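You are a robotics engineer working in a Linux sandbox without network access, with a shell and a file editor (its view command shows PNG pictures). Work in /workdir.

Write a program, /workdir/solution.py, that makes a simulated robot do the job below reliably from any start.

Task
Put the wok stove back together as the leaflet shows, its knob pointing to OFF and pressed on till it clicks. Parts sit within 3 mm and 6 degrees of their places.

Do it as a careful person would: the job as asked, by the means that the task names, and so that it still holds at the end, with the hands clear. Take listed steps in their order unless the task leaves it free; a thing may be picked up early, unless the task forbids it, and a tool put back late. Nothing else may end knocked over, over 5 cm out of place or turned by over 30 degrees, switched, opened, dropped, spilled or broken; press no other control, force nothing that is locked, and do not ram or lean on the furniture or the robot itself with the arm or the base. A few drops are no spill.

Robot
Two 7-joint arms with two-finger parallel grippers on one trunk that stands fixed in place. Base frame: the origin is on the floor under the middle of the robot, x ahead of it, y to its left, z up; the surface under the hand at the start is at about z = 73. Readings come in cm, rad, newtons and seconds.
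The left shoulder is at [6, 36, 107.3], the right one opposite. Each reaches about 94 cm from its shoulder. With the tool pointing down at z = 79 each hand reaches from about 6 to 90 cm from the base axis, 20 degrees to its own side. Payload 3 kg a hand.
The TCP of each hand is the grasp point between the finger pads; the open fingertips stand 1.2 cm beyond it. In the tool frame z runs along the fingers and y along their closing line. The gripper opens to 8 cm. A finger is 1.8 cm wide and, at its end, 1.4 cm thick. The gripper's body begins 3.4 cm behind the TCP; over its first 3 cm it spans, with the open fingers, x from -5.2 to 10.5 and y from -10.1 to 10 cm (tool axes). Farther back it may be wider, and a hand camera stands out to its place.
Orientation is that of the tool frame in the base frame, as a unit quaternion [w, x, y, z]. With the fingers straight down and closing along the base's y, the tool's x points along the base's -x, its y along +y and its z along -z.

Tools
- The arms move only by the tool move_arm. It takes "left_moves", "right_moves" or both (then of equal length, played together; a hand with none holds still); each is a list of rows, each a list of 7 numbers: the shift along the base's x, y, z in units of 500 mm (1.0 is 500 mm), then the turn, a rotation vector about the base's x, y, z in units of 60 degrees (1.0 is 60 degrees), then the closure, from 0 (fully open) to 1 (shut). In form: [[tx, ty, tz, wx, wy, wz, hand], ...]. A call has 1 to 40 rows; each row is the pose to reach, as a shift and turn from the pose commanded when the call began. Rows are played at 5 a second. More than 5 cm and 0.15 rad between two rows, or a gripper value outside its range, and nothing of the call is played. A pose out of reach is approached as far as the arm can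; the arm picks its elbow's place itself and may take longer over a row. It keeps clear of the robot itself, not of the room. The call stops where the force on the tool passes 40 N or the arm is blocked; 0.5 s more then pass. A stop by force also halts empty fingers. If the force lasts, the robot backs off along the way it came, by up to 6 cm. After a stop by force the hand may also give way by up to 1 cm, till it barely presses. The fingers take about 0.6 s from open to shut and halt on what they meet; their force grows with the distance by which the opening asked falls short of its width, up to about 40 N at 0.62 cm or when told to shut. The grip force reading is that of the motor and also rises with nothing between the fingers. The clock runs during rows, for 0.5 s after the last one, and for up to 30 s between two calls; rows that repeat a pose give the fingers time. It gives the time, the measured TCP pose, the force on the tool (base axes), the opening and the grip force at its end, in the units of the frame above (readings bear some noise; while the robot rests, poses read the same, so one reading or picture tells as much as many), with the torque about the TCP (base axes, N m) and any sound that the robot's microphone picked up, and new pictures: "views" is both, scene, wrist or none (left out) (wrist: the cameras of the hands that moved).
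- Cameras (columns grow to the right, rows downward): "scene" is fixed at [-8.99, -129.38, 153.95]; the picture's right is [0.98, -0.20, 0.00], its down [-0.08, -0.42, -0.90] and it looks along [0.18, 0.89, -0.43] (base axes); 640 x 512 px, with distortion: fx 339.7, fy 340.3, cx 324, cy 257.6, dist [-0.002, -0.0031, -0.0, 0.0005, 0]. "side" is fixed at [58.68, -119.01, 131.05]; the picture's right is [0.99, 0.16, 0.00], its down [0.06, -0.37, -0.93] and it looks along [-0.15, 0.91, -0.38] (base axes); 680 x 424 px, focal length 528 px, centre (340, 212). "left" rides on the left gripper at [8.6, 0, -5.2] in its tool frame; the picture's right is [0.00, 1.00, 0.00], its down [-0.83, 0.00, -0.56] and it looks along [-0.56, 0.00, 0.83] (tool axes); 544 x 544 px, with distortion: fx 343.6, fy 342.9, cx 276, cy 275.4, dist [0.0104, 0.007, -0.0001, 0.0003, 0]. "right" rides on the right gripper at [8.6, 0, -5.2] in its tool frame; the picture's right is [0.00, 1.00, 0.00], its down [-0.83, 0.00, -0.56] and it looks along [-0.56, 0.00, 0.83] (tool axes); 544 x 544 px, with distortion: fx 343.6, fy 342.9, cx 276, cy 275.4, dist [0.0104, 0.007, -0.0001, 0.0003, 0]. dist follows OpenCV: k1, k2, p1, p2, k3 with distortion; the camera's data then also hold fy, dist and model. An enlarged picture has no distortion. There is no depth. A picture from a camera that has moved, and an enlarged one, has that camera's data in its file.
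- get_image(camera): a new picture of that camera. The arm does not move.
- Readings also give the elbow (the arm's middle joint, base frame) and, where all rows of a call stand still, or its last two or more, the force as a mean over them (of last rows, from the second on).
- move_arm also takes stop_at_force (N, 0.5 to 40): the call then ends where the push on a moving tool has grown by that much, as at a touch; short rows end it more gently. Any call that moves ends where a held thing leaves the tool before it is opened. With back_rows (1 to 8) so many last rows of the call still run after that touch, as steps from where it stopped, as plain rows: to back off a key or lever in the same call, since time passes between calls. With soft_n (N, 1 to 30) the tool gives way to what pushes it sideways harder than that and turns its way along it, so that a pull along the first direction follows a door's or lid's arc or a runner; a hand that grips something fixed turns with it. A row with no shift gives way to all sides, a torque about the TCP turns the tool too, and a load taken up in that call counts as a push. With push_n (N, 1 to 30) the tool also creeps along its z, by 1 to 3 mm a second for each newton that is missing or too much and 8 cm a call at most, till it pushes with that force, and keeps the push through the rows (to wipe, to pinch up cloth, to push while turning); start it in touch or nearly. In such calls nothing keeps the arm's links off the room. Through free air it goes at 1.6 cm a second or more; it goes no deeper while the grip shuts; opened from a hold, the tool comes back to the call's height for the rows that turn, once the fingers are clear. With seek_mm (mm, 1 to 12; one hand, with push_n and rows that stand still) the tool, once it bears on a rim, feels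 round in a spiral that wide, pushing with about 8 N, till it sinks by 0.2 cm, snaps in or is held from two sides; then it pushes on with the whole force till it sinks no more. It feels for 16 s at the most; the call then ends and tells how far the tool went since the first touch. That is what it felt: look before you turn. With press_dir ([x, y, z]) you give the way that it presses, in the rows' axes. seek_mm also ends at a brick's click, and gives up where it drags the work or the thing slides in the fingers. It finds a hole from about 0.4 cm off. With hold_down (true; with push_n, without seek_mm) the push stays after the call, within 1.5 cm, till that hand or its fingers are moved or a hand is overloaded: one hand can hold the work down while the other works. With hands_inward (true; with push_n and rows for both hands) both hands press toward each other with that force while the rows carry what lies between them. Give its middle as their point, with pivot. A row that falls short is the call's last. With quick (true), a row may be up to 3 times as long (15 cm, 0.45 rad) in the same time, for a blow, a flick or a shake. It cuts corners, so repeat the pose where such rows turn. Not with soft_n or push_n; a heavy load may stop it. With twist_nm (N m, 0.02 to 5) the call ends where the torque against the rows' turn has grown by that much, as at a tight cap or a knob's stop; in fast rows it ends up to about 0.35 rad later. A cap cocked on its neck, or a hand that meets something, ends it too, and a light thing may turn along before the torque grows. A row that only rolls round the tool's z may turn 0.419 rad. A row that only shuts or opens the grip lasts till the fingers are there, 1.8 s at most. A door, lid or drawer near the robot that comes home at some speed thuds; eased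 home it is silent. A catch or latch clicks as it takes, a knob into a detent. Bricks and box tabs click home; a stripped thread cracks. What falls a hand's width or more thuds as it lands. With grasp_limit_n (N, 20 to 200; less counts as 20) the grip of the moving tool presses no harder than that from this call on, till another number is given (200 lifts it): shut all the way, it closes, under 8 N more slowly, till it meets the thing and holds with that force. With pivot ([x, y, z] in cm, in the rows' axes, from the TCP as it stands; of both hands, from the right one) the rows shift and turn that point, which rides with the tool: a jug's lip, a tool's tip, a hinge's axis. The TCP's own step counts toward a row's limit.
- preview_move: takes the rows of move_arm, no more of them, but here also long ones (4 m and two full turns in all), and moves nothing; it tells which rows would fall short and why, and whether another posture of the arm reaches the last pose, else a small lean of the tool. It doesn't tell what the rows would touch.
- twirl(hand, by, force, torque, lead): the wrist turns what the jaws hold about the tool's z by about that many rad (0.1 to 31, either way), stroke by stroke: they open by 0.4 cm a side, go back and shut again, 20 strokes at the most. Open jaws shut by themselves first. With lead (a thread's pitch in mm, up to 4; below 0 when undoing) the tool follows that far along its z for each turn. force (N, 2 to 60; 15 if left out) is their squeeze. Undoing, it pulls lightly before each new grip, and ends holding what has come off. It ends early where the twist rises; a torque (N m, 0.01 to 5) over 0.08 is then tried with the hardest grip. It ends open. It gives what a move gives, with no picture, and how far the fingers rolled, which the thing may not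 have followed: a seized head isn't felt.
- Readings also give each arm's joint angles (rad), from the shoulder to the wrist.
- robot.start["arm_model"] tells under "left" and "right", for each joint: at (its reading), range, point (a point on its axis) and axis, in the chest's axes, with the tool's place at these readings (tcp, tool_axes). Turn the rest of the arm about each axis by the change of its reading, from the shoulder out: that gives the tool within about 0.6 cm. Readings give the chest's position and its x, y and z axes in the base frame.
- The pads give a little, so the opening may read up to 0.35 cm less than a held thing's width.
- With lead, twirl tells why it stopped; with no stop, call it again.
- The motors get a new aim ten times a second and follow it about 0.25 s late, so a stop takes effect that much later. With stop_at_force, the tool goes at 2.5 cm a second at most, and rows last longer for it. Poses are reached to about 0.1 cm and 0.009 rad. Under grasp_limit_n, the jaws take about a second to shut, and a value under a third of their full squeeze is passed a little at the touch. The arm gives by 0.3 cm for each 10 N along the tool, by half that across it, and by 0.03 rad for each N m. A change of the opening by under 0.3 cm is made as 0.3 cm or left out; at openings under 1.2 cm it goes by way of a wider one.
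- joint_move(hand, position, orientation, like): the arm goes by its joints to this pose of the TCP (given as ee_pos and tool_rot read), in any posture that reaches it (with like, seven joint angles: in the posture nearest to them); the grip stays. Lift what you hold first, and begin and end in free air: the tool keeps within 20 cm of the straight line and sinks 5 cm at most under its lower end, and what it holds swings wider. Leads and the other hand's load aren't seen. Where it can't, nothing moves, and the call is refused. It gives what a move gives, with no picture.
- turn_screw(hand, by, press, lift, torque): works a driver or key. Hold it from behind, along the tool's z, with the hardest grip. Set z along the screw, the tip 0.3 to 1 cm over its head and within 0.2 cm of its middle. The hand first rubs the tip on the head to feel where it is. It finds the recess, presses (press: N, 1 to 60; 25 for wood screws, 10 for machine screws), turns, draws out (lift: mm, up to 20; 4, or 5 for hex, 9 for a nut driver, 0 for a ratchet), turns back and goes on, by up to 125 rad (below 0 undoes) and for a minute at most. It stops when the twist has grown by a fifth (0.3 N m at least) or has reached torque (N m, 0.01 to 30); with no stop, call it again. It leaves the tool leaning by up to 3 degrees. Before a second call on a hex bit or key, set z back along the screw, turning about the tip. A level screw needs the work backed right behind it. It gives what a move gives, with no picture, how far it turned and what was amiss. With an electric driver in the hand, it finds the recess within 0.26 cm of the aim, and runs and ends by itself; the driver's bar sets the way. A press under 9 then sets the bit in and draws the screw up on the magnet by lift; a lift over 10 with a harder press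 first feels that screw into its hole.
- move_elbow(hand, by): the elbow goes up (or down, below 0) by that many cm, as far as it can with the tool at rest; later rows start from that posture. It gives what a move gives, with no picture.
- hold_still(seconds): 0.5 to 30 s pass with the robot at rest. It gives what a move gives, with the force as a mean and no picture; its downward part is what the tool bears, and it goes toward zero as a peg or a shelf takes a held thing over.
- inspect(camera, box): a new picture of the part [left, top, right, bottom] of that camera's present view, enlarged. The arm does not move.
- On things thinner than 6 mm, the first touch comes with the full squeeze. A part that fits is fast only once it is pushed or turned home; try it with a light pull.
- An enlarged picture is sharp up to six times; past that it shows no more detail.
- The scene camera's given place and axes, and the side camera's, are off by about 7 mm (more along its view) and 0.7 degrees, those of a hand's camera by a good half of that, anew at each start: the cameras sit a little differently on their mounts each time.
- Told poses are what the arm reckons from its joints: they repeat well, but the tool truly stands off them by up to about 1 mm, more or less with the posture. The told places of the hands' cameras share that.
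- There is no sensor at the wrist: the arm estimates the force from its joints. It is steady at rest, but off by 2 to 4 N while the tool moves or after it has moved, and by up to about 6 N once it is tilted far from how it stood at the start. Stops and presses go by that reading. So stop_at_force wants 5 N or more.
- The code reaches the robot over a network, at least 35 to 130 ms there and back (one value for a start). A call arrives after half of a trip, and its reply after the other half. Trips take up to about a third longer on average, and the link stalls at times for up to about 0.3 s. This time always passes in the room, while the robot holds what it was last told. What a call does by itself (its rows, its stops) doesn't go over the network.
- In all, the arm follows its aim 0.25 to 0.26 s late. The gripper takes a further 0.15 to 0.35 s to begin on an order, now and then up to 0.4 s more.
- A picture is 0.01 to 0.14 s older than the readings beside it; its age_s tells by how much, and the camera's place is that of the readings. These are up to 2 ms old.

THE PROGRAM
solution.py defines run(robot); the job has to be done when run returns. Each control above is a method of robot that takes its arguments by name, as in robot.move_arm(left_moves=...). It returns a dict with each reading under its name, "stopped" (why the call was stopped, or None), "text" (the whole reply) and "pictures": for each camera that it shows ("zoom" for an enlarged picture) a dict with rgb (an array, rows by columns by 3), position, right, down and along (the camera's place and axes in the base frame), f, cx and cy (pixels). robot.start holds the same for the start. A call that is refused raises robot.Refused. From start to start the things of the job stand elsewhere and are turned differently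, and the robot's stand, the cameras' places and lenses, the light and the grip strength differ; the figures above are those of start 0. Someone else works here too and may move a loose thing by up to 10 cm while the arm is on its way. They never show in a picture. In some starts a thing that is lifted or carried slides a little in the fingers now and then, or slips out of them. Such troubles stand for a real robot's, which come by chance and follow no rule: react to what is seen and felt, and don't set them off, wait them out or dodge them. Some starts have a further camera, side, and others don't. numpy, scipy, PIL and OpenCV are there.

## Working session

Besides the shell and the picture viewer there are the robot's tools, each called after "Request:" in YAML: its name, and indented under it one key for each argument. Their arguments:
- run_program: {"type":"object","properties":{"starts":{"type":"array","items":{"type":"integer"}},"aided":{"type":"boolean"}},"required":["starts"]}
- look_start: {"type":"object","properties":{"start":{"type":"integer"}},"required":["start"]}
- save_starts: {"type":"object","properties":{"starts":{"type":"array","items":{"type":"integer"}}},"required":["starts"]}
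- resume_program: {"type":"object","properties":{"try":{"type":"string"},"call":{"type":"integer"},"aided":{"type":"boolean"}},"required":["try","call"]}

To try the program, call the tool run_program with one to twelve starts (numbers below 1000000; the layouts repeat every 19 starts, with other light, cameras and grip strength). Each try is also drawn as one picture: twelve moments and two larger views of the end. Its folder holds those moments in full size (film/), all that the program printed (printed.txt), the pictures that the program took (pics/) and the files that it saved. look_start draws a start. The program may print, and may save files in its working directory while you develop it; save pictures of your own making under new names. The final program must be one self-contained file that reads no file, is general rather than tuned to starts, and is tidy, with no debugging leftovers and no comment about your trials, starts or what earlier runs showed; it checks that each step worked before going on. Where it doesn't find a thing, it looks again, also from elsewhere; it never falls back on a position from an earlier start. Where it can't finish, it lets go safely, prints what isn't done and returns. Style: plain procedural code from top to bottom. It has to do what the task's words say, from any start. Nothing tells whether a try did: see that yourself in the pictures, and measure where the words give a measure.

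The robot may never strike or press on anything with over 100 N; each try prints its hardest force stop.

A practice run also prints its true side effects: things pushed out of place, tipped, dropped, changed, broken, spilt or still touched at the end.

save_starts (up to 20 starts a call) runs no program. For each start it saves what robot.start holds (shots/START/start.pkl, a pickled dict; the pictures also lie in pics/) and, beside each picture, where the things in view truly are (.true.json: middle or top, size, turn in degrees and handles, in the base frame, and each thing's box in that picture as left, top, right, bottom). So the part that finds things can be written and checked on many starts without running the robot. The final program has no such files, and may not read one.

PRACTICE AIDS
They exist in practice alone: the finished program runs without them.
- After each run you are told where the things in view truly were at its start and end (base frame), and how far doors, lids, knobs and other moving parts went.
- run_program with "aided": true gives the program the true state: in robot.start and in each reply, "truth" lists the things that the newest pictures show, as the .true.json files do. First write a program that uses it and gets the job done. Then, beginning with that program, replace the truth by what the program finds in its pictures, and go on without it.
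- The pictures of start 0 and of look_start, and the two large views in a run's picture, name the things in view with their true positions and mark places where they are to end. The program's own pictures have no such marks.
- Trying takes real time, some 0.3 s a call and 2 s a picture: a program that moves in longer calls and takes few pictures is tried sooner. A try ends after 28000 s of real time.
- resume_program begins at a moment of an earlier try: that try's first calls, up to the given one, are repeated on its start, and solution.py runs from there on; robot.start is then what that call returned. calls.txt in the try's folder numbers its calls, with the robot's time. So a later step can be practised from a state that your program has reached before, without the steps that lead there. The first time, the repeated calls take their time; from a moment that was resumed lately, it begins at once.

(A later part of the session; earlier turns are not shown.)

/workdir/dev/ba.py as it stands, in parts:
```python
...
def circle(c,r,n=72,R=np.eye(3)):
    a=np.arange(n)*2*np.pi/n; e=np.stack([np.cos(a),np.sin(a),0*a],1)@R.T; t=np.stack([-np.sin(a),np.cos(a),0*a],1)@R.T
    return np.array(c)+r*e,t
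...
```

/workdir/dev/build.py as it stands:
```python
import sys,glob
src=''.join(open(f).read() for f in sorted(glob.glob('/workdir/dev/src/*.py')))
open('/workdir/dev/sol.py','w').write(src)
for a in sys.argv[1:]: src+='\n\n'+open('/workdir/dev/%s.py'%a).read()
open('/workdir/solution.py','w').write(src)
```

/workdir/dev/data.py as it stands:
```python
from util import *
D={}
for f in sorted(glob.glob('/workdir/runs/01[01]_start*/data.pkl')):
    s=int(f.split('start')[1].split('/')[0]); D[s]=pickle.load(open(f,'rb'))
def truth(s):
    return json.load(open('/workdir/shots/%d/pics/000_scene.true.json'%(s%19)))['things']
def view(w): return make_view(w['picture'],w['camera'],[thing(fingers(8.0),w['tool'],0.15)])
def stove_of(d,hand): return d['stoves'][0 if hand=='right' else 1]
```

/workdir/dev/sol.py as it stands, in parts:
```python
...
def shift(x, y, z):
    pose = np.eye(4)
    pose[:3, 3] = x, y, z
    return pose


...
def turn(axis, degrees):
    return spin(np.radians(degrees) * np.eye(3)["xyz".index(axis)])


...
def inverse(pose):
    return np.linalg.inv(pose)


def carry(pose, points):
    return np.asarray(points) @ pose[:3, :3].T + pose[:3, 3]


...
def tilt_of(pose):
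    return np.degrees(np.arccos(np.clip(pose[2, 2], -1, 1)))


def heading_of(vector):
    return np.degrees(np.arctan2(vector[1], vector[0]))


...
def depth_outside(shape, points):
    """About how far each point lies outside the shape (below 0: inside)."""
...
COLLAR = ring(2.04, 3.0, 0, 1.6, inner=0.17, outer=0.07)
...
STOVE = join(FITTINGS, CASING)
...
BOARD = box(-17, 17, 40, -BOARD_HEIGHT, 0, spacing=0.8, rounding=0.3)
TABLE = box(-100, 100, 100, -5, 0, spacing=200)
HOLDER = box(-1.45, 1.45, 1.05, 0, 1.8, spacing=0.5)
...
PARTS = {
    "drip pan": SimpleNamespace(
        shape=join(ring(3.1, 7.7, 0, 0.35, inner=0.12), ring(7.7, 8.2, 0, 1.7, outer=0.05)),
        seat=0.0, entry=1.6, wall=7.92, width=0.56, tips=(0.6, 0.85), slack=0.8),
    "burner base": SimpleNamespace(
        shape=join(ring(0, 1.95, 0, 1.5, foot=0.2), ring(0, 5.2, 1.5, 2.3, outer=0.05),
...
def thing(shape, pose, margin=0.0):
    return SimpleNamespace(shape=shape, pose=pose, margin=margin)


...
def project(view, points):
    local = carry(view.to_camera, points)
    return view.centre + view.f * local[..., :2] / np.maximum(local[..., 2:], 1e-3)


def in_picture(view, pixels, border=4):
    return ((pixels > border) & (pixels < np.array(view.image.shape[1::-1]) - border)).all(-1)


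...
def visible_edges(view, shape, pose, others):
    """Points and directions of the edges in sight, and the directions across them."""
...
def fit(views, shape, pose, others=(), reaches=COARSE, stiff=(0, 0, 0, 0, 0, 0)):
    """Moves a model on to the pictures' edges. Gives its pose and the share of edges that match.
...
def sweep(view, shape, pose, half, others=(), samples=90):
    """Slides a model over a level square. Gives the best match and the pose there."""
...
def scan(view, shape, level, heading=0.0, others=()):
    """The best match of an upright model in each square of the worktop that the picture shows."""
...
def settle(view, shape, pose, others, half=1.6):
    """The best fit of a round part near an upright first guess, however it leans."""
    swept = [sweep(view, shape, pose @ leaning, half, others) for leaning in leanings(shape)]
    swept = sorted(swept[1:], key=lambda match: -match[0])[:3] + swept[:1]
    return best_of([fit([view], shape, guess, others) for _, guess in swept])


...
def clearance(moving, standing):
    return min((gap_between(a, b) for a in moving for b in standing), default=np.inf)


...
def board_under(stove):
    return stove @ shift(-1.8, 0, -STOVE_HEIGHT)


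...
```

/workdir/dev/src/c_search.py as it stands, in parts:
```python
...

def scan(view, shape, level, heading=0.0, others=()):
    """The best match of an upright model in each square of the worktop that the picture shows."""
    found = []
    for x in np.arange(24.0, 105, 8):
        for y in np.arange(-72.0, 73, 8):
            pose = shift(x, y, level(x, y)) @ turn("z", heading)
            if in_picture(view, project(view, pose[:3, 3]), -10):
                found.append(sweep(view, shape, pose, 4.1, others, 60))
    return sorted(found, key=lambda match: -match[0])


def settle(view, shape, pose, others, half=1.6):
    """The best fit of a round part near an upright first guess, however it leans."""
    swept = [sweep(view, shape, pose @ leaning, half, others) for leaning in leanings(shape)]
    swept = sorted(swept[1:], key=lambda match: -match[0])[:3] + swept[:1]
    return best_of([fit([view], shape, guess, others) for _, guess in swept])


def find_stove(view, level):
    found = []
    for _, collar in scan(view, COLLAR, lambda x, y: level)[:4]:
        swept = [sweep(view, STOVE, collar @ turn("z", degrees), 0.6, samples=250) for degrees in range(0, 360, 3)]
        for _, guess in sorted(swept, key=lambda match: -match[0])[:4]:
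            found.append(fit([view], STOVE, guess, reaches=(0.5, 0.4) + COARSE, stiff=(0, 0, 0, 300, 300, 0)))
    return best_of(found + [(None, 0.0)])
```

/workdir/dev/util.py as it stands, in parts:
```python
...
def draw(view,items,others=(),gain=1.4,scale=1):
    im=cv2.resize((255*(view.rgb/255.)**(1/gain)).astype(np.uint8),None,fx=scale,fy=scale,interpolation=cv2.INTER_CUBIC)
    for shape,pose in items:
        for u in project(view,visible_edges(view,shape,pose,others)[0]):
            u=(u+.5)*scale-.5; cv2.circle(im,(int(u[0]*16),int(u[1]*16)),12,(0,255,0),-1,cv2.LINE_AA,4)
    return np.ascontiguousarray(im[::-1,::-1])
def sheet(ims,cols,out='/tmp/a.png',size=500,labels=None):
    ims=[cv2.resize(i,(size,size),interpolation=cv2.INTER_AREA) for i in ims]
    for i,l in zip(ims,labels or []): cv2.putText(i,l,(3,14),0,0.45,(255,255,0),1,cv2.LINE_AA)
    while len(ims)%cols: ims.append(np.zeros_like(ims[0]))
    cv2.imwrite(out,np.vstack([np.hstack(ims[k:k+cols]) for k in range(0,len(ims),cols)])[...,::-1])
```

View /tmp/a1.png

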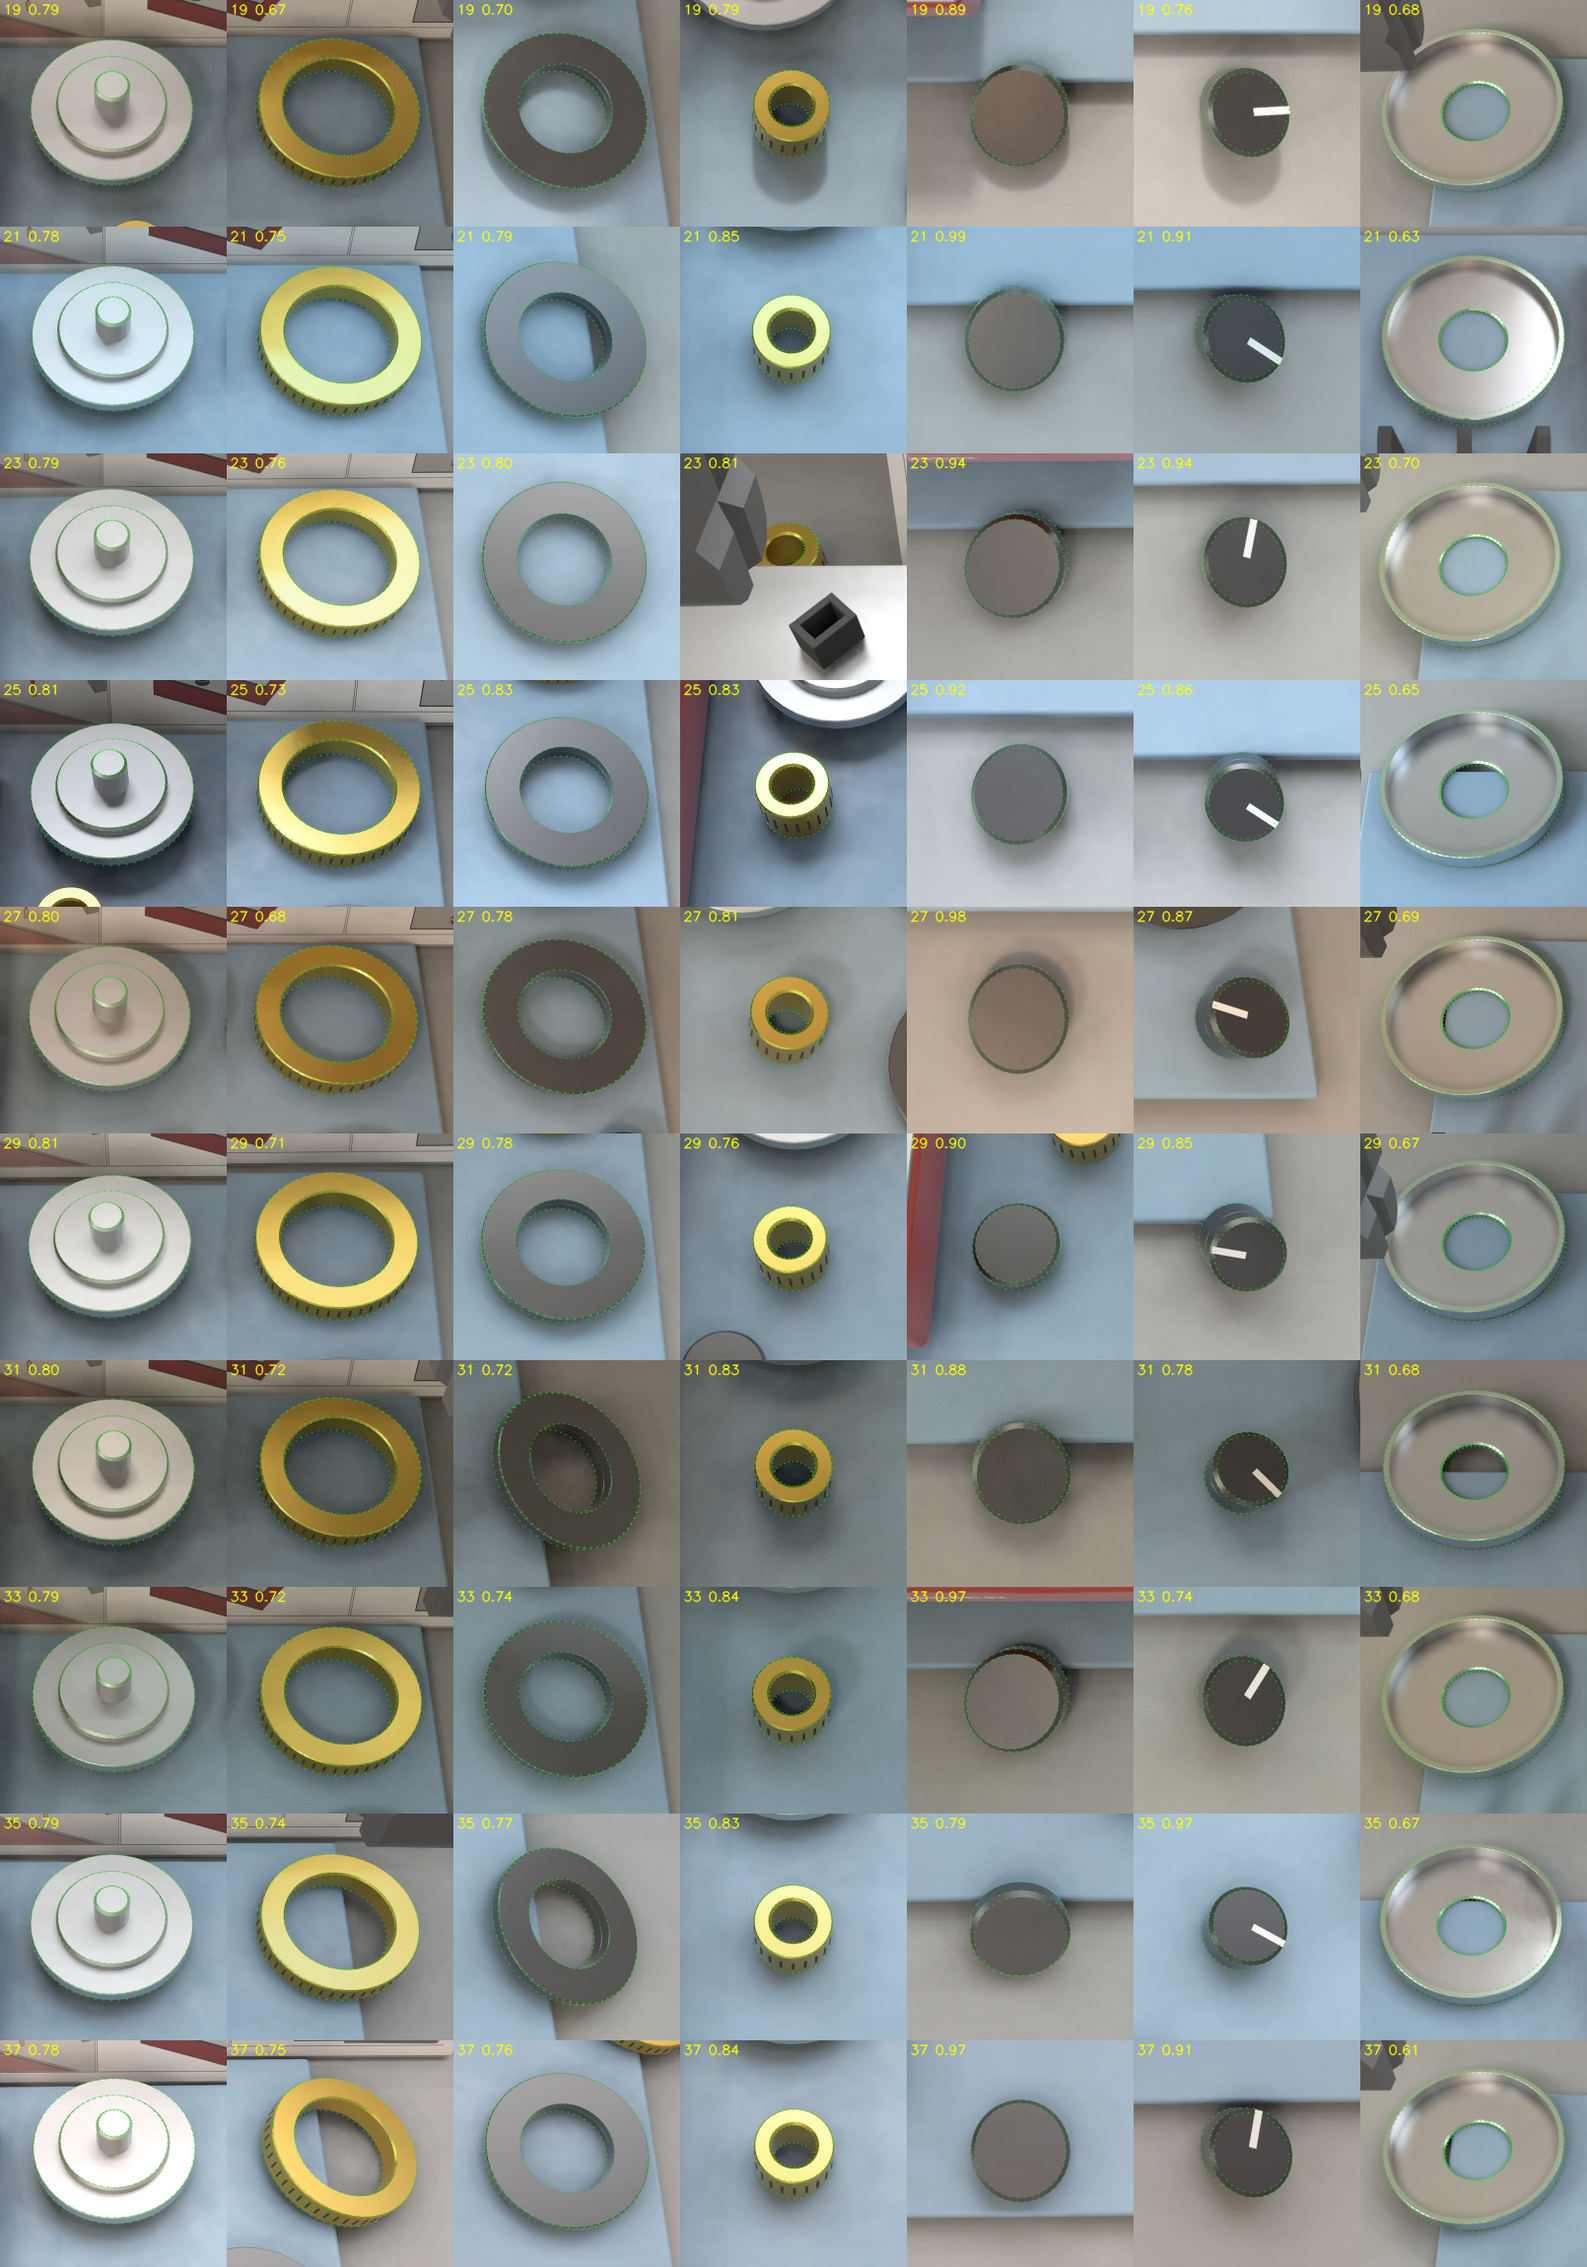

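```bash
cd /workdir && cat > dev/t6.py <<'E'
from data import *
def rests(shape,pose,standing,tol):
    return abs(clearance([thing(shape,pose)],standing))<tol
UPRIGHT=(0,0,300,1e4,1e4,0)
for s,d in D.items():
    if s%2!=int(sys.argv[1]): continue
    T=truth(s); known=[]
    for w in d['views']:
        if w['kind']!='wide': continue
        v=view(w); S=stove_of(d,w['hand']); S=shift(*S[:3,3])@turn('z',heading_of(S[:3,0])); B=board_under(S)
        fixed=[thing(TABLE,B@shift(0,0,-1.2)),thing(BOARD,B),thing(STOVE,S)]
        P,sc=fit([v],BOARD,sweep(v,BOARD,B@shift(1.5,-2,0),4,fixed[2:],200)[1],fixed[2:],(0.5,0.4,0.3,0.2,0.15),UPRIGHT)
        line='%d %s board %.2f %s %.1f'%(s,w['hand'][0],sc,(inverse(B)@P)[:3,3],heading_of((inverse(B)@P)[:3,0])); t0=time.time()
        def level(x,y): return B[2,3]-(0 if depth_outside(BOARD,carry(inverse(B),[[x,y,B[2,3]-.5]]))[0]<0 else 1.2)
        for t in T:
            n=t['name']
            if n not in PARTS or t.get('done'): continue
            sh=PARTS[n].shape; c=np.array(t['centre']); h=t['size'][2]; sup=n=='wok support'
            standing=fixed+known; others=standing[2:]
            cands=[]
            for sc,p in scan(v,sh,level,0,others):
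                if len(cands)<8 and all(np.linalg.norm((p-q)[:2,3])>2.5 for q in cands) and clearance([thing(sh,p)],others)>-0.5: cands.append(p)
            if sup: res=[fit([v],sh,p,others+[thing(HOLDER,p)],stiff=UPRIGHT) for p in cands]
            else: res=[settle(v,sh,p,others) for p in cands]
            res=sorted([r for r in res if rests(sh,r[0],standing,1.2)],key=lambda r:-r[1])
            cs=[np.array(u['centre'])+[1.2*sup,0,0] for u in T if u['name']==n]
            e=[min(np.linalg.norm((carry(p,[0,0,h/2])-c)[:2]) for c in cs) for p,_ in res]
            good=[i for i,x in enumerate(e) if x<1.0]; bad=[r[1] for r,x in zip(res,e) if x>=1.0]
            if good: known.append(thing(sh,res[good[0]][0])); t['done']=True; line+=' | %s %.2f/%.2f #%d'%(n[-5:],res[good[0]][1],max(bad+[0]),good[0])
            else: line+=' | (%s %.2f)'%(n[-5:],max(bad+[0]))
        print(line,'%.1fs'%(time.time()-t0),flush=True)
    miss=[t['name'] for t in T if t['name'] in PARTS and not t.get('done')]
    if miss: print(s,'MISSING',miss)
E
cd dev; (OMP_NUM_THREADS=1 python3 t6.py 0 > /tmp/o0 & OMP_NUM_THREADS=1 python3 t6.py 1 > /tmp/o1; wait); cat /tmp/o0 /tmp/o1
```

```text
20 r board 0.71 [-0.11  0.18 -0.  ] -0.1 | (p pan 0.27) |  base 0.72/0.57 #0 |  ring 0.84/0.99 #1 | g cap 0.79/0.99 #1 | crown 0.82/0.80 #0 | e cap 0.63/0.64 #1 | (pport 0.47) | (pport 0.47) | (pport 0.47) | (pport 0.47) |  knob 0.63/0.68 #1 8.6s
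20 l board 0.59 [-0.01  0.08 -0.  ] -0.1 | p pan 0.73/0.31 #0 | pport 0.84/0.61 #0 | pport 0.84/0.61 #0 | pport 0.84/0.61 #0 | pport 0.84/0.61 #0 3.0s
22 r board 0.75 [-0.01  0.04  0.  ] 0.1 | (p pan 0.00) |  base 0.61/0.57 #0 |  ring 0.86/0.98 #1 | g cap 0.78/0.98 #1 | (crown 0.70) | e cap 0.67/0.70 #1 | (pport 0.40) | (pport 0.40) | (pport 0.40) | (pport 0.40) |  knob 0.55/0.60 #3 8.7s
22 l board 0.86 [ 0.29 -0.07  0.  ] -0.0 | p pan 0.75/0.22 #0 | (crown 0.55) | pport 0.76/0.40 #0 | pport 0.76/0.40 #0 | pport 0.76/0.40 #0 | pport 0.76/0.40 #0 3.8s
22 MISSING ['burner crown']
24 r board 0.54 [ 0.04  0.06 -0.  ] -0.2 | (p pan 0.40) |  base 0.70/0.55 #0 |  ring 0.85/1.00 #2 | g cap 0.83/1.00 #1 | crown 0.84/0.62 #0 | e cap 0.67/0.68 #1 | (pport 0.45) | (pport 0.45) | (pport 0.45) | (pport 0.45) |  knob 0.65/0.71 #3 9.0s
24 l board 0.54 [ 0.12  0.11 -0.  ] 0.1 | p pan 0.68/0.13 #0 | pport 0.85/0.49 #0 | pport 0.85/0.49 #0 | pport 0.85/0.49 #0 | pport 0.85/0.49 #0 2.7s
26 r board 0.64 [ 0.12  0.04 -0.  ] 0.0 | (p pan 0.33) |  base 0.71/0.58 #0 |  ring 0.87/0.97 #1 | g cap 0.79/0.96 #1 | crown 0.87/0.65 #0 | e cap 0.73/0.67 #0 | (pport 0.62) | (pport 0.62) | (pport 0.62) | (pport 0.62) |  knob 0.57/0.72 #3 8.8s
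26 l board 0.61 [ 0.15 -0.01  0.  ] -0.0 | p pan 0.75/0.00 #0 | pport 0.85/0.58 #0 | pport 0.85/0.51 #0 | pport 0.85/0.50 #0 | pport 0.85/0.50 #0 3.4s
28 r board 0.79 [0.07 0.14 0.  ] 0.0 | (p pan 0.37) |  base 0.71/0.56 #0 |  ring 0.83/0.94 #1 | g cap 0.82/0.95 #1 | crown 0.87/0.62 #0 | e cap 0.75/0.70 #0 | (pport 0.46) | (pport 0.46) | (pport 0.46) | (pport 0.46) |  knob 0.70/0.61 #0 9.3s
28 l board 0.88 [0.07 0.05 0.  ] 0.1 | p pan 0.73/0.44 #0 | pport 0.84/0.72 #0 | pport 0.84/0.72 #0 | pport 0.84/0.72 #0 | pport 0.84/0.72 #0 5.3s
30 r board 0.83 [-0.02  0.09 -0.  ] -0.0 | (p pan 0.38) |  base 0.69/0.55 #0 |  ring 0.82/0.99 #1 | g cap 0.85/0.99 #1 | crown 0.85/0.64 #0 | e cap 0.69/0.68 #0 | (pport 0.46) | (pport 0.46) | (pport 0.46) | (pport 0.46) |  knob 0.52/0.68 #3 10.0s
30 l board 0.79 [0.07 0.04 0.  ] 0.1 | p pan 0.78/0.34 #0 | pport 0.84/0.54 #0 | pport 0.84/0.54 #0 | pport 0.84/0.54 #0 | pport 0.84/0.54 #0 3.7s
32 r board 0.61 [ 0.06  0.15 -0.  ] -0.0 | (p pan 0.40) |  base 0.70/0.59 #0 |  ring 0.90/0.78 #0 | g cap 0.85/0.99 #1 | crown 0.87/0.67 #0 | e cap 0.71/0.73 #1 | (pport 0.49) | (pport 0.49) | (pport 0.49) | (pport 0.49) |  knob 0.65/0.71 #2 9.8s
32 l board 0.62 [0.16 0.12 0.  ] -0.1 | p pan 0.74/0.45 #0 | pport 0.79/0.40 #0 | pport 0.79/0.40 #0 | pport 0.79/0.40 #0 | pport 0.79/0.40 #0 3.0s
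34 r board 0.73 [ 0.09  0.08 -0.  ] 0.1 | (p pan 0.44) |  base 0.70/0.61 #0 |  ring 0.85/0.76 #0 | g cap 0.76/0.99 #1 | crown 0.86/0.47 #0 | e cap 0.67/0.69 #1 | (pport 0.58) | (pport 0.58) | (pport 0.58) | (pport 0.58) |  knob 0.58/0.77 #5 9.6s
34 l board 0.85 [-0.01 -0.01 -0.  ] 0.0 | p pan 0.75/0.33 #0 | pport 0.84/0.43 #0 | pport 0.84/0.43 #0 | pport 0.84/0.43 #0 | pport 0.84/0.43 #0 3.7s
36 r board 0.83 [0.02 0.04 0.  ] -0.0 | (p pan 0.42) |  base 0.71/0.60 #0 |  ring 0.76/0.99 #1 | g cap 0.80/0.99 #1 | crown 0.80/0.77 #0 | e cap 0.68/0.70 #2 | (pport 0.60) | (pport 0.60) | (pport 0.60) | (pport 0.60) |  knob 0.65/0.64 #0 9.5s
36 l board 0.79 [-0.08  0.05  0.  ] -0.0 | p pan 0.72/0.54 #0 | pport 0.76/0.48 #0 | pport 0.76/0.48 #0 | pport 0.76/0.48 #0 | pport 0.76/0.48 #0 3.2s
19 r board 0.80 [-0.06  0.05  0.  ] 0.1 | (p pan 0.42) |  base 0.65/0.63 #0 |  ring 0.73/0.99 #1 | g cap 0.78/0.99 #1 | (crown 0.76) | e cap 0.61/0.70 #1 | (pport 0.54) | (pport 0.54) | (pport 0.54) | (pport 0.54) |  knob 0.59/0.62 #3 8.0s
19 l board 0.79 [-0.06  0.09 -0.  ] -0.0 | p pan 0.73/0.59 #0 | (crown 0.87) | pport 0.78/0.47 #0 | pport 0.78/0.47 #0 | pport 0.78/0.47 #0 | pport 0.78/0.47 #0 3.8s
19 MISSING ['burner crown']
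21 r board 0.83 [0.2  0.02 0.  ] 0.1 | (p pan 0.44) |  base 0.68/0.56 #0 |  ring 0.89/0.86 #0 | g cap 0.71/0.99 #1 | crown 0.85/0.59 #0 | e cap 0.65/0.69 #2 | (pport 0.48) | (pport 0.48) | (pport 0.48) | (pport 0.48) |  knob 0.56/0.72 #4 8.4s
21 l board 0.98 [ 0.06  0.04 -0.  ] -0.1 | p pan 0.67/0.00 #0 | pport 0.67/0.38 #0 | pport 0.63/0.38 #0 | pport 0.63/0.38 #0 | pport 0.63/0.38 #0 2.8s
23 r board 0.86 [0.07 0.11 0.  ] 0.0 | (p pan 0.41) |  base 0.69/0.59 #0 |  ring 0.88/0.99 #1 | g cap 0.74/0.99 #1 | crown 0.83/0.57 #0 | e cap 0.67/0.69 #1 | (pport 0.60) | (pport 0.60) | (pport 0.60) | (pport 0.60) |  knob 0.59/0.61 #1 9.3s
23 l board 0.78 [ 0.22 -0.08 -0.  ] -0.1 | p pan 0.72/0.38 #0 | pport 0.77/0.63 #0 | pport 0.77/0.63 #0 | pport 0.77/0.63 #0 | pport 0.77/0.63 #0 4.8s
25 r board 0.62 [ 0.03  0.14 -0.  ] -0.1 | (p pan 0.34) |  base 0.67/0.58 #0 |  ring 0.88/1.00 #1 | g cap 0.82/1.00 #1 | crown 0.87/0.39 #0 | e cap 0.74/0.73 #0 | (pport 0.59) | (pport 0.59) | (pport 0.59) | (pport 0.59) |  knob 0.61/0.72 #2 12.8s
25 l board 0.61 [ 0.03  0.14 -0.  ] -0.1 | p pan 0.66/0.98 #1 | pport 0.79/0.58 #0 | pport 0.79/0.47 #0 | pport 0.79/0.47 #0 | pport 0.79/0.47 #0 3.6s
27 r board 0.83 [-0.04  0.14  0.  ] 0.1 | (p pan 0.27) |  base 0.72/0.62 #0 |  ring 0.76/0.97 #1 | g cap 0.83/0.97 #1 | (crown 0.59) | e cap 0.71/0.70 #0 | (pport 0.56) | (pport 0.56) | (pport 0.56) | (pport 0.56) |  knob 0.67/0.61 #0 9.4s
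27 l board 0.79 [-0.04 -0.05 -0.01] -0.1 | p pan 0.73/0.52 #0 | (crown 0.39) | pport 0.86/0.42 #0 | pport 0.86/0.42 #0 | pport 0.86/0.42 #0 | pport 0.86/0.42 #0 6.4s
27 MISSING ['burner crown']
29 r board 0.68 [-0.01  0.08  0.  ] -0.0 | (p pan 0.33) |  base 0.70/0.55 #0 |  ring 0.83/0.99 #1 | g cap 0.76/0.99 #1 | crown 0.85/0.74 #0 | (e cap 0.58) | (pport 0.59) | (pport 0.59) | (pport 0.59) | (pport 0.59) |  knob 0.63/0.70 #3 9.3s
29 l board 0.58 [-0.17  0.14 -0.  ] -0.0 | p pan 0.69/0.28 #0 | (e cap 0.57) | pport 0.86/0.59 #0 | pport 0.86/0.37 #0 | pport 0.86/0.37 #0 | pport 0.86/0.37 #0 4.2s
29 MISSING ['centre cap']
31 r board 0.74 [0.01 0.04 0.  ] 0.1 | (p pan 0.48) |  base 0.71/0.60 #0 |  ring 0.76/0.99 #1 | g cap 0.74/0.99 #1 | (crown 0.83) | e cap 0.64/0.69 #1 | (pport 0.59) | (pport 0.59) | (pport 0.59) | (pport 0.59) |  knob 0.65/0.69 #1 8.3s
31 l board 0.87 [-0.1   0.03  0.  ] -0.0 | p pan 0.74/0.46 #0 | (crown 0.47) | pport 0.74/0.44 #0 | pport 0.74/0.44 #0 | pport 0.74/0.44 #0 | pport 0.74/0.44 #0 3.6s
31 MISSING ['burner crown']
33 r board 0.80 [ 0.12  0.04 -0.  ] 0.0 | (p pan 0.31) |  base 0.72/0.61 #0 |  ring 0.85/0.76 #0 | g cap 0.81/0.95 #1 | crown 0.81/0.61 #0 | e cap 0.64/0.77 #2 | (pport 0.59) | (pport 0.59) | (pport 0.59) | (pport 0.59) |  knob 0.56/0.63 #4 8.5s
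33 l board 0.76 [-0.11 -0.04 -0.  ] -0.0 | p pan 0.74/0.53 #0 | pport 0.79/0.35 #0 | pport 0.79/0.35 #0 | pport 0.79/0.35 #0 | pport 0.79/0.35 #0 2.7s
35 r board 0.81 [-0.07  0.08 -0.  ] -0.0 | (p pan 0.37) |  base 0.68/0.53 #0 |  ring 0.88/0.98 #1 | g cap 0.83/0.98 #1 | (crown 0.57) | e cap 0.56/0.69 #4 | (pport 0.62) | (pport 0.62) | (pport 0.62) | (pport 0.62) |  knob 0.65/0.63 #0 9.2s
35 l board 0.86 [ 0.06 -0.04 -0.  ] -0.0 | p pan 0.72/0.05 #0 | (crown 0.87) | pport 0.81/0.46 #0 | pport 0.81/0.46 #0 | pport 0.81/0.46 #0 | pport 0.81/0.46 #0 4.1s
35 MISSING ['burner crown']
37 r board 0.87 [ 0.07  0.01 -0.  ] 0.0 | (p pan 0.37) |  base 0.69/0.51 #0 |  ring 0.85/0.75 #0 | g cap 0.76/0.99 #1 | (crown 0.63) | e cap 0.72/0.68 #0 | (pport 0.46) | (pport 0.46) | (pport 0.46) | (pport 0.46) |  knob 0.62/0.68 #1 9.0s
37 l board 0.80 [-0.03 -0.02 -0.  ] -0.1 | p pan 0.68/0.53 #0 | (crown 0.47) | pport 0.74/0.45 #0 | pport 0.74/0.45 #0 | pport 0.74/0.45 #0 | pport 0.74/0.45 #0 3.9s
37 MISSING ['burner crown']
```

```bash
cd /workdir && python3 - <<'E'
p='dev/src/c_search.py'
s=open(p).read()
a=s.index('def scan('); b=s.index('def settle(')
s=s[:a]+'''def share_in_sight(view, shape, pose, others):
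    """1 for a thing in plain sight, less where much of it is hidden or outside the picture."""
    return min(len(visible_edges(view, shape, pose, others)[0]) / (0.35 * len(shape.edges)), 1.0)


def without_edges_of(view, known):
    """The view with the edges of known things rubbed out, so that a search passes them by."""
    slant = view.slant.copy()
    for one in known:
        for pixel in project(view, visible_edges(view, one.shape, one.pose, known)[0]):
            cv2.circle(slant, (round(pixel[0]), round(pixel[1])), 3, (0, 0), -1)
    return SimpleNamespace(**{**vars(view), "slant": slant})


def scan(view, shape, levels, heading=0.0, others=()):
    """Where in the picture an upright model matches, best first; `levels` gives a place's height."""
    found, apart = [], []
    for x in np.arange(26.0, 100, 8):
        for y in np.arange(-64.0, 65, 8):
            pose = shift(x, y, levels(x, y)) @ turn("z", heading)
            if in_picture(view, project(view, pose[:3, 3]), -10):
                match, pose = sweep(view, shape, pose, 4.1, others, 60)
                found.append((match * share_in_sight(view, shape, pose, others), pose))
    for _, pose in sorted(found, key=lambda match: -match[0]):
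        if all(np.linalg.norm((pose - other)[:2, 3]) > 2.5 for other in apart):
            apart.append(pose)
    return apart


'''+s[b:]
s=s.replace("for _, collar in scan(view, COLLAR, lambda x, y: level)[:4]:","for collar in scan(view, COLLAR, lambda x, y: level)[:4]:")
open(p,'w').write(s)
p='dev/t6.py'
s=open(p).read()
a=s.index("            cands=[]"); b=s.index("            if sup: res")
s=s[:a]+"            cands=[p for p in scan(without_edges_of(v,standing[1:]),sh,level,0,others)[:14] if clearance([thing(sh,p)],others)>-0.8][:8]\n"+s[b:]
s=s.replace("res=sorted([r for r in res","res=sorted([(r[0],r[1]*share_in_sight(v,sh,r[0],others)) for r in res")
open(p,'w').write(s)
E
python3 dev/build.py; cd dev; (OMP_NUM_THREADS=1 python3 t6.py 0 > /tmp/o0 & OMP_NUM_THREADS=1 python3 t6.py 1 > /tmp/o1; wait); cat /tmp/o0 /tmp/o1 | sed 's/board[^|]*//; s/| (pport [0-9.]*) | (pport [0-9.]*) | (pport [0-9.]*) //'
```

```text
20 r | (p pan 0.38) |  base 0.72/0.57 #0 |  ring 0.84/0.53 #0 | g cap 0.79/0.49 #0 | crown 0.82/0.73 #0 | e cap 0.64/0.62 #0 | (pport 0.54) |  knob 0.65/0.69 #1 12.4s
20 l | p pan 0.73/0.25 #0 | pport 0.84/0.40 #0 | pport 0.84/0.40 #0 | pport 0.84/0.40 #0 | pport 0.84/0.40 #0 4.9s
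22 r | (p pan 0.35) |  base 0.61/0.57 #0 |  ring 0.86/0.41 #0 | g cap 0.61/0.46 #0 | (crown 0.72) | e cap 0.66/0.61 #0 | (pport 0.54) |  knob 0.53/0.58 #4 13.7s
22 l | p pan 0.75/0.67 #0 | (crown 0.49) | pport 0.75/0.56 #0 | pport 0.70/0.56 #0 | pport 0.67/0.56 #0 | pport 0.64/0.56 #0 6.5s
22 MISSING ['burner crown']
24 r | (p pan 0.38) |  base 0.70/0.55 #0 |  ring 0.85/0.34 #0 | g cap 0.83/0.44 #0 | crown 0.84/0.60 #0 | e cap 0.67/0.56 #0 | (pport 0.55) |  knob 0.65/0.65 #1 12.9s
24 l | p pan 0.68/0.24 #0 | pport 0.82/0.47 #0 | pport 0.67/0.47 #0 | pport 0.66/0.47 #0 | pport 0.51/0.47 #0 4.9s
26 r | (p pan 0.33) |  base 0.72/0.58 #0 |  ring 0.87/0.41 #0 | g cap 0.79/0.43 #0 | crown 0.87/0.61 #0 | e cap 0.74/0.59 #0 | (pport 0.63) |  knob 0.58/0.72 #5 13.2s
26 l | p pan 0.76/0.34 #0 | pport 0.75/0.49 #0 | pport 0.75/0.49 #0 | pport 0.75/0.49 #0 | pport 0.75/0.49 #0 5.3s
28 r | (p pan 0.40) |  base 0.71/0.56 #0 |  ring 0.83/0.38 #0 | g cap 0.82/0.59 #0 | crown 0.87/0.70 #0 | e cap 0.76/0.63 #0 | (pport 0.49) |  knob 0.70/0.78 #2 13.5s
28 l | p pan 0.73/0.24 #0 | pport 0.84/0.51 #0 | pport 0.78/0.51 #0 | pport 0.86/0.51 #0 | pport 0.78/0.51 #0 5.2s
30 r | (p pan 0.33) |  base 0.69/0.55 #0 |  ring 0.82/0.40 #0 | g cap 0.84/0.48 #0 | crown 0.85/0.63 #0 | e cap 0.72/0.62 #0 | (pport 0.46) |  knob 0.59/0.68 #4 12.8s
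30 l | p pan 0.77/0.67 #0 | pport 0.84/0.55 #0 | pport 0.78/0.55 #0 | pport 0.73/0.55 #0 | pport 0.85/0.55 #0 4.3s
32 r | (p pan 0.41) |  base 0.70/0.59 #0 |  ring 0.90/0.43 #0 | g cap 0.85/0.57 #0 | crown 0.87/0.81 #0 | e cap 0.71/0.54 #0 | (pport 0.46) |  knob 0.65/0.72 #2 12.6s
32 l | p pan 0.74/0.20 #0 | pport 0.79/0.56 #0 | pport 0.76/0.56 #0 | pport 0.76/0.56 #0 | pport 0.76/0.56 #0 4.8s
34 r | (p pan 0.25) |  base 0.70/0.57 #0 |  ring 0.85/0.41 #0 | g cap 0.76/0.59 #0 | crown 0.86/0.62 #0 | e cap 0.67/0.63 #0 | (pport 0.58) |  knob 0.59/0.69 #4 12.6s
34 l | p pan 0.74/0.34 #0 | pport 0.84/0.37 #0 | pport 0.78/0.37 #0 | pport 0.71/0.35 #0 | pport 0.64/0.35 #0 6.9s
36 r | (p pan 0.42) |  base 0.71/0.60 #0 |  ring 0.76/0.40 #0 | g cap 0.80/0.55 #0 | crown 0.79/0.64 #0 | e cap 0.67/0.62 #0 | (pport 0.58) |  knob 0.65/0.69 #1 20.5s
36 l | p pan 0.72/0.00 #0 | pport 0.76/0.47 #0 | pport 0.72/0.47 #0 | pport 0.72/0.47 #0 | pport 0.69/0.47 #0 5.5s
19 r | (p pan 0.35) |  base 0.65/0.61 #0 |  ring 0.73/0.41 #0 | g cap 0.78/0.47 #0 | (crown 0.76) | e cap 0.61/0.64 #1 | (pport 0.54) |  knob 0.59/0.63 #3 12.7s
19 l | p pan 0.73/0.18 #0 | (crown 0.45) | pport 0.78/0.45 #0 | pport 0.75/0.45 #0 | pport 0.73/0.45 #0 | pport 0.66/0.45 #0 6.0s
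19 MISSING ['burner crown']
21 r | (p pan 0.41) |  base 0.68/0.56 #0 |  ring 0.89/0.51 #0 | g cap 0.71/0.58 #0 | crown 0.85/0.70 #0 | e cap 0.65/0.62 #0 | (pport 0.54) |  knob 0.56/0.62 #4 11.4s
21 l | p pan 0.67/0.28 #0 | pport 0.69/0.40 #0 | pport 0.67/0.38 #0 | pport 0.63/0.40 #0 | pport 0.63/0.40 #0 5.0s
23 r | (p pan 0.33) |  base 0.69/0.59 #0 |  ring 0.88/0.74 #0 | g cap 0.74/0.54 #0 | (crown 0.63) | e cap 0.68/0.63 #0 | (pport 0.60) |  knob 0.55/0.67 #4 12.2s
23 l | p pan 0.72/0.25 #0 | (crown 0.40) | pport 0.77/0.44 #0 | pport 0.75/0.44 #0 | pport 0.70/0.44 #0 | pport 0.66/0.44 #0 6.0s
23 MISSING ['burner crown']
25 r | (p pan 0.50) |  base 0.67/0.58 #0 |  ring 0.88/0.46 #0 | g cap 0.82/0.40 #0 | crown 0.87/0.79 #0 | e cap 0.74/0.72 #0 | (pport 0.56) |  knob 0.62/0.72 #2 12.1s
25 l | p pan 0.66/0.17 #0 | pport 0.77/0.47 #0 | pport 0.77/0.47 #0 | pport 0.77/0.47 #0 | pport 0.77/0.47 #0 5.0s
27 r | (p pan 0.34) |  base 0.72/0.62 #0 |  ring 0.75/0.40 #0 | g cap 0.83/0.55 #0 | (crown 0.61) | e cap 0.71/0.63 #0 | (pport 0.53) |  knob 0.68/0.64 #0 12.3s
27 l | p pan 0.73/0.24 #0 | (crown 0.49) | pport 0.86/0.38 #0 | pport 0.80/0.38 #0 | pport 0.70/0.39 #0 | pport 0.65/0.38 #0 6.7s
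27 MISSING ['burner crown']
29 r | (p pan 0.42) |  base 0.70/0.55 #0 |  ring 0.83/0.41 #0 | g cap 0.76/0.49 #0 | crown 0.85/0.79 #0 | (e cap 0.58) | (pport 0.52) |  knob 0.74/0.74 #1 11.9s
29 l | p pan 0.69/0.57 #0 | (e cap 0.56) | pport 0.83/0.44 #0 | pport 0.75/0.44 #0 | pport 0.71/0.45 #0 | pport 0.70/0.58 #0 8.4s
29 MISSING ['centre cap']
31 r | (p pan 0.35) |  base 0.71/0.59 #0 |  ring 0.76/0.43 #0 | g cap 0.75/0.60 #0 | (crown 0.83) | e cap 0.64/0.63 #0 | (pport 0.59) |  knob 0.65/0.67 #1 15.3s
31 l | p pan 0.73/0.34 #0 | (crown 0.50) | pport 0.74/0.46 #0 | pport 0.70/0.46 #0 | pport 0.70/0.51 #0 | pport 0.68/0.51 #0 8.2s
31 MISSING ['burner crown']
33 r | (p pan 0.33) |  base 0.72/0.57 #0 |  ring 0.85/0.41 #0 | g cap 0.81/0.49 #0 | crown 0.81/0.62 #0 | e cap 0.64/0.61 #0 | (pport 0.59) |  knob 0.60/0.68 #6 13.0s
33 l | p pan 0.74/0.17 #0 | pport 0.79/0.50 #0 | pport 0.77/0.50 #0 | pport 0.69/0.50 #0 | pport 0.67/0.50 #0 5.3s
35 r | (p pan 0.37) |  base 0.68/0.53 #0 |  ring 0.87/0.48 #0 | g cap 0.83/0.48 #0 | (crown 0.65) | e cap 0.58/0.63 #3 | (pport 0.62) |  knob 0.65/0.63 #0 11.4s
35 l | p pan 0.72/0.26 #0 | (crown 0.49) | pport 0.81/0.43 #0 | pport 0.71/0.43 #0 | pport 0.70/0.43 #0 | pport 0.66/0.43 #0 6.7s
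35 MISSING ['burner crown']
37 r | (p pan 0.37) |  base 0.69/0.54 #0 |  ring 0.85/0.46 #0 | g cap 0.76/0.50 #0 | (crown 0.63) | e cap 0.72/0.63 #0 | (pport 0.62) |  knob 0.62/0.69 #2 11.5s
37 l | p pan 0.68/0.29 #0 | (crown 0.52) | pport 0.72/0.41 #0 | pport 0.71/0.47 #0 | pport 0.69/0.47 #0 | pport 0.67/0.47 #0 6.2s
37 MISSING ['burner crown']
```

```bash
cd /workdir && cat > dev/t7.py <<'E'
from data import *
ims=[]
for s,n in ((19,'burner crown'),(37,'burner crown'),(29,'centre cap'),(33,'gas knob')):
    d=D[s]; w=d['views'][0]; v=view(w); S=stove_of(d,'right'); B=board_under(S); T=truth(s)
    def level(x,y): return B[2,3]-(0 if depth_outside(BOARD,carry(inverse(B),[[x,y,B[2,3]-.5]]))[0]<0 else 1.2)
    others=[thing(STOVE,S)]+[thing(PARTS[t['name']].shape,shift(*t['centre'])@shift(0,0,-t['size'][2]/2)) for t in T if t['name'] in('burner base','flame ring','ring cap')]
    sh=PARTS[n].shape
    c=scan(without_edges_of(v,others),sh,level,0,others)[:10]
    print(s,[t['centre'] for t in T if t['name']==n]); res=[settle(v,sh,p,others) for p in c]
    for p,r in zip(c,res): print('  ',p[:3,3],round(clearance([thing(sh,p)],others),2),r[0][:3,3],round(tilt_of(r[0])),round(r[1],2))
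    ims.append(draw(v,[(sh,r[0]) for r in res],others,scale=2))
sheet(ims,2,size=900)
E
cd dev; OMP_NUM_THREADS=1 python3 t7.py
```

```text
19 [[67.7, -23.9, 75.5]]
   [ 67.58 -24.    74.03] 3.11 [ 69.28 -23.99  72.7 ] 24 0.76
   [ 99.82 -28.1   72.83] 15.48 [ 99.01 -28.82  72.35] 42 0.7
   [ 47.16 -31.37  72.83] 9.7 [ 47.78 -31.82  72.88] 25 0.45
   [ 63.27 -34.73  74.03] 0.12 [ 62.41 -34.56  74.51] 9 0.37
   [ 99.82 -15.54  72.83] 15.85 [ 99.   -15.64  74.24] 9 0.65
   [ 94.1  -20.1   72.83] 9.23 [ 95.6  -19.17  72.12] 45 0.76
   [ 90.   -29.95  72.83] 6.16 [ 89.95 -30.55  72.57] 12 0.62
   [ 48.74 -16.95  72.83] 2.63 [ 48.69 -17.23  75.14] 2 0.36
   [ 86.1  -29.76  74.03] 2.84 [ 86.09 -29.62  73.16] 25 0.55
   [ 99.82 -40.    72.83] 15.23 [100.97 -41.84  72.96] 37 0.73
37 [[66.3, -22.5, 75.5]]
   [ 66.32 -22.42  74.01] 4.23 [ 68.14 -22.44  71.89] 22 0.85
   [ 74.75 -42.24  74.01] -0.17 [ 74.23 -41.47  75.36] 18 0.4
   [100.73 -27.64  72.81] 16.26 [ 99.39 -26.61  72.8 ] 42 0.66
   [ 63.16 -34.84  74.01] 0.13 [ 63.25 -34.48  76.45] 27 0.34
   [101.19 -15.09  72.81] 17.29 [101.77 -13.25  72.66] 42 0.68
   [ 48.74 -31.68  72.81] 8.1 [ 48.1  -32.28  72.79] 13 0.45
   [ 90.82 -29.54  72.81] 7.57 [ 90.82 -30.1   72.31] 10 0.63
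   [ 53.15 -21.79  72.81] 4.82 [ 53.34 -22.05  77.23] 11 0.35
   [ 90.   -18.87  72.81] 5.48 [ 87.66 -18.93  73.01] 47 0.57
   [ 85.73 -18.24  74.01] 1.79 [ 84.91 -17.81  75.3 ] 37 0.5
29 [[64.0, -14.1, 75.0]]
   [ 71.95 -17.37  74.  ] 3.3 [ 72.8  -17.11  71.96] 1 0.56
   [ 63.95 -13.95  74.  ] 1.73 [ 63.56 -14.05  75.58] 18 0.66
   [ 54.1  -35.15  72.8 ] 7.69 [ 53.79 -34.92  72.7 ] 11 0.53
   [ 68.39 -30.29  74.  ] 0.29 [ 67.76 -30.02  75.56] 12 0.44
   [ 82.   -30.88  74.  ] 0.36 [ 81.4  -31.39  74.04] 21 0.25
   [ 91.54 -59.9   72.8 ] 23.12 [ 89.99 -58.38  72.54] 25 0.37
   [ 94.81 -21.72  72.8 ] 5.18 [ 92.37 -21.47  73.14] 30 0.51
   [102.1  -13.27  72.8 ] 12.21 [ 99.5  -13.59  73.12] 35 0.57
   [ 93.9  -34.73  72.8 ] 4.33 [ 92.55 -34.25  73.66] 7 0.37
   [ 96.18 -41.37  72.8 ] 9.69 [ 96.81 -42.49  73.28] 39 0.71
33 [[46.6, -28.6, 74.2]]
   [ 66.63 -22.42  74.01] 4.07 [ 66.73 -22.46  75.6 ] 24 0.61
   [ 46.85 -28.53  72.81] 11.03 [ 46.37 -28.79  72.6 ] 11 0.6
   [49.05 -6.42 72.81] 2.5 [48.84 -6.82 75.91] 23 0.59
   [100.28 -28.1   72.81] 16.06 [ 98.2  -27.51  73.19] 45 0.65
   [ 82.   -24.75  74.01] -0.76 [ 80.62 -25.45  74.27] 28 0.47
   [ 90.41 -30.36  72.81] 6.52 [ 89.78 -30.43  73.59] 1 0.62
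   [ 63.27 -35.08  74.01] 0.52 [ 62.98 -34.27  76.08] 8 0.4
   [ 94.81 -20.1   72.81] 10.09 [ 95.16 -18.14  73.04] 44 0.67
   [ 89.59 -19.28  72.81] 5.12 [ 89.67 -17.5   73.48] 48 0.67
   [ 86.1  -18.98  74.01] 1.92 [ 86.74 -18.31  73.74] 39 0.61
```

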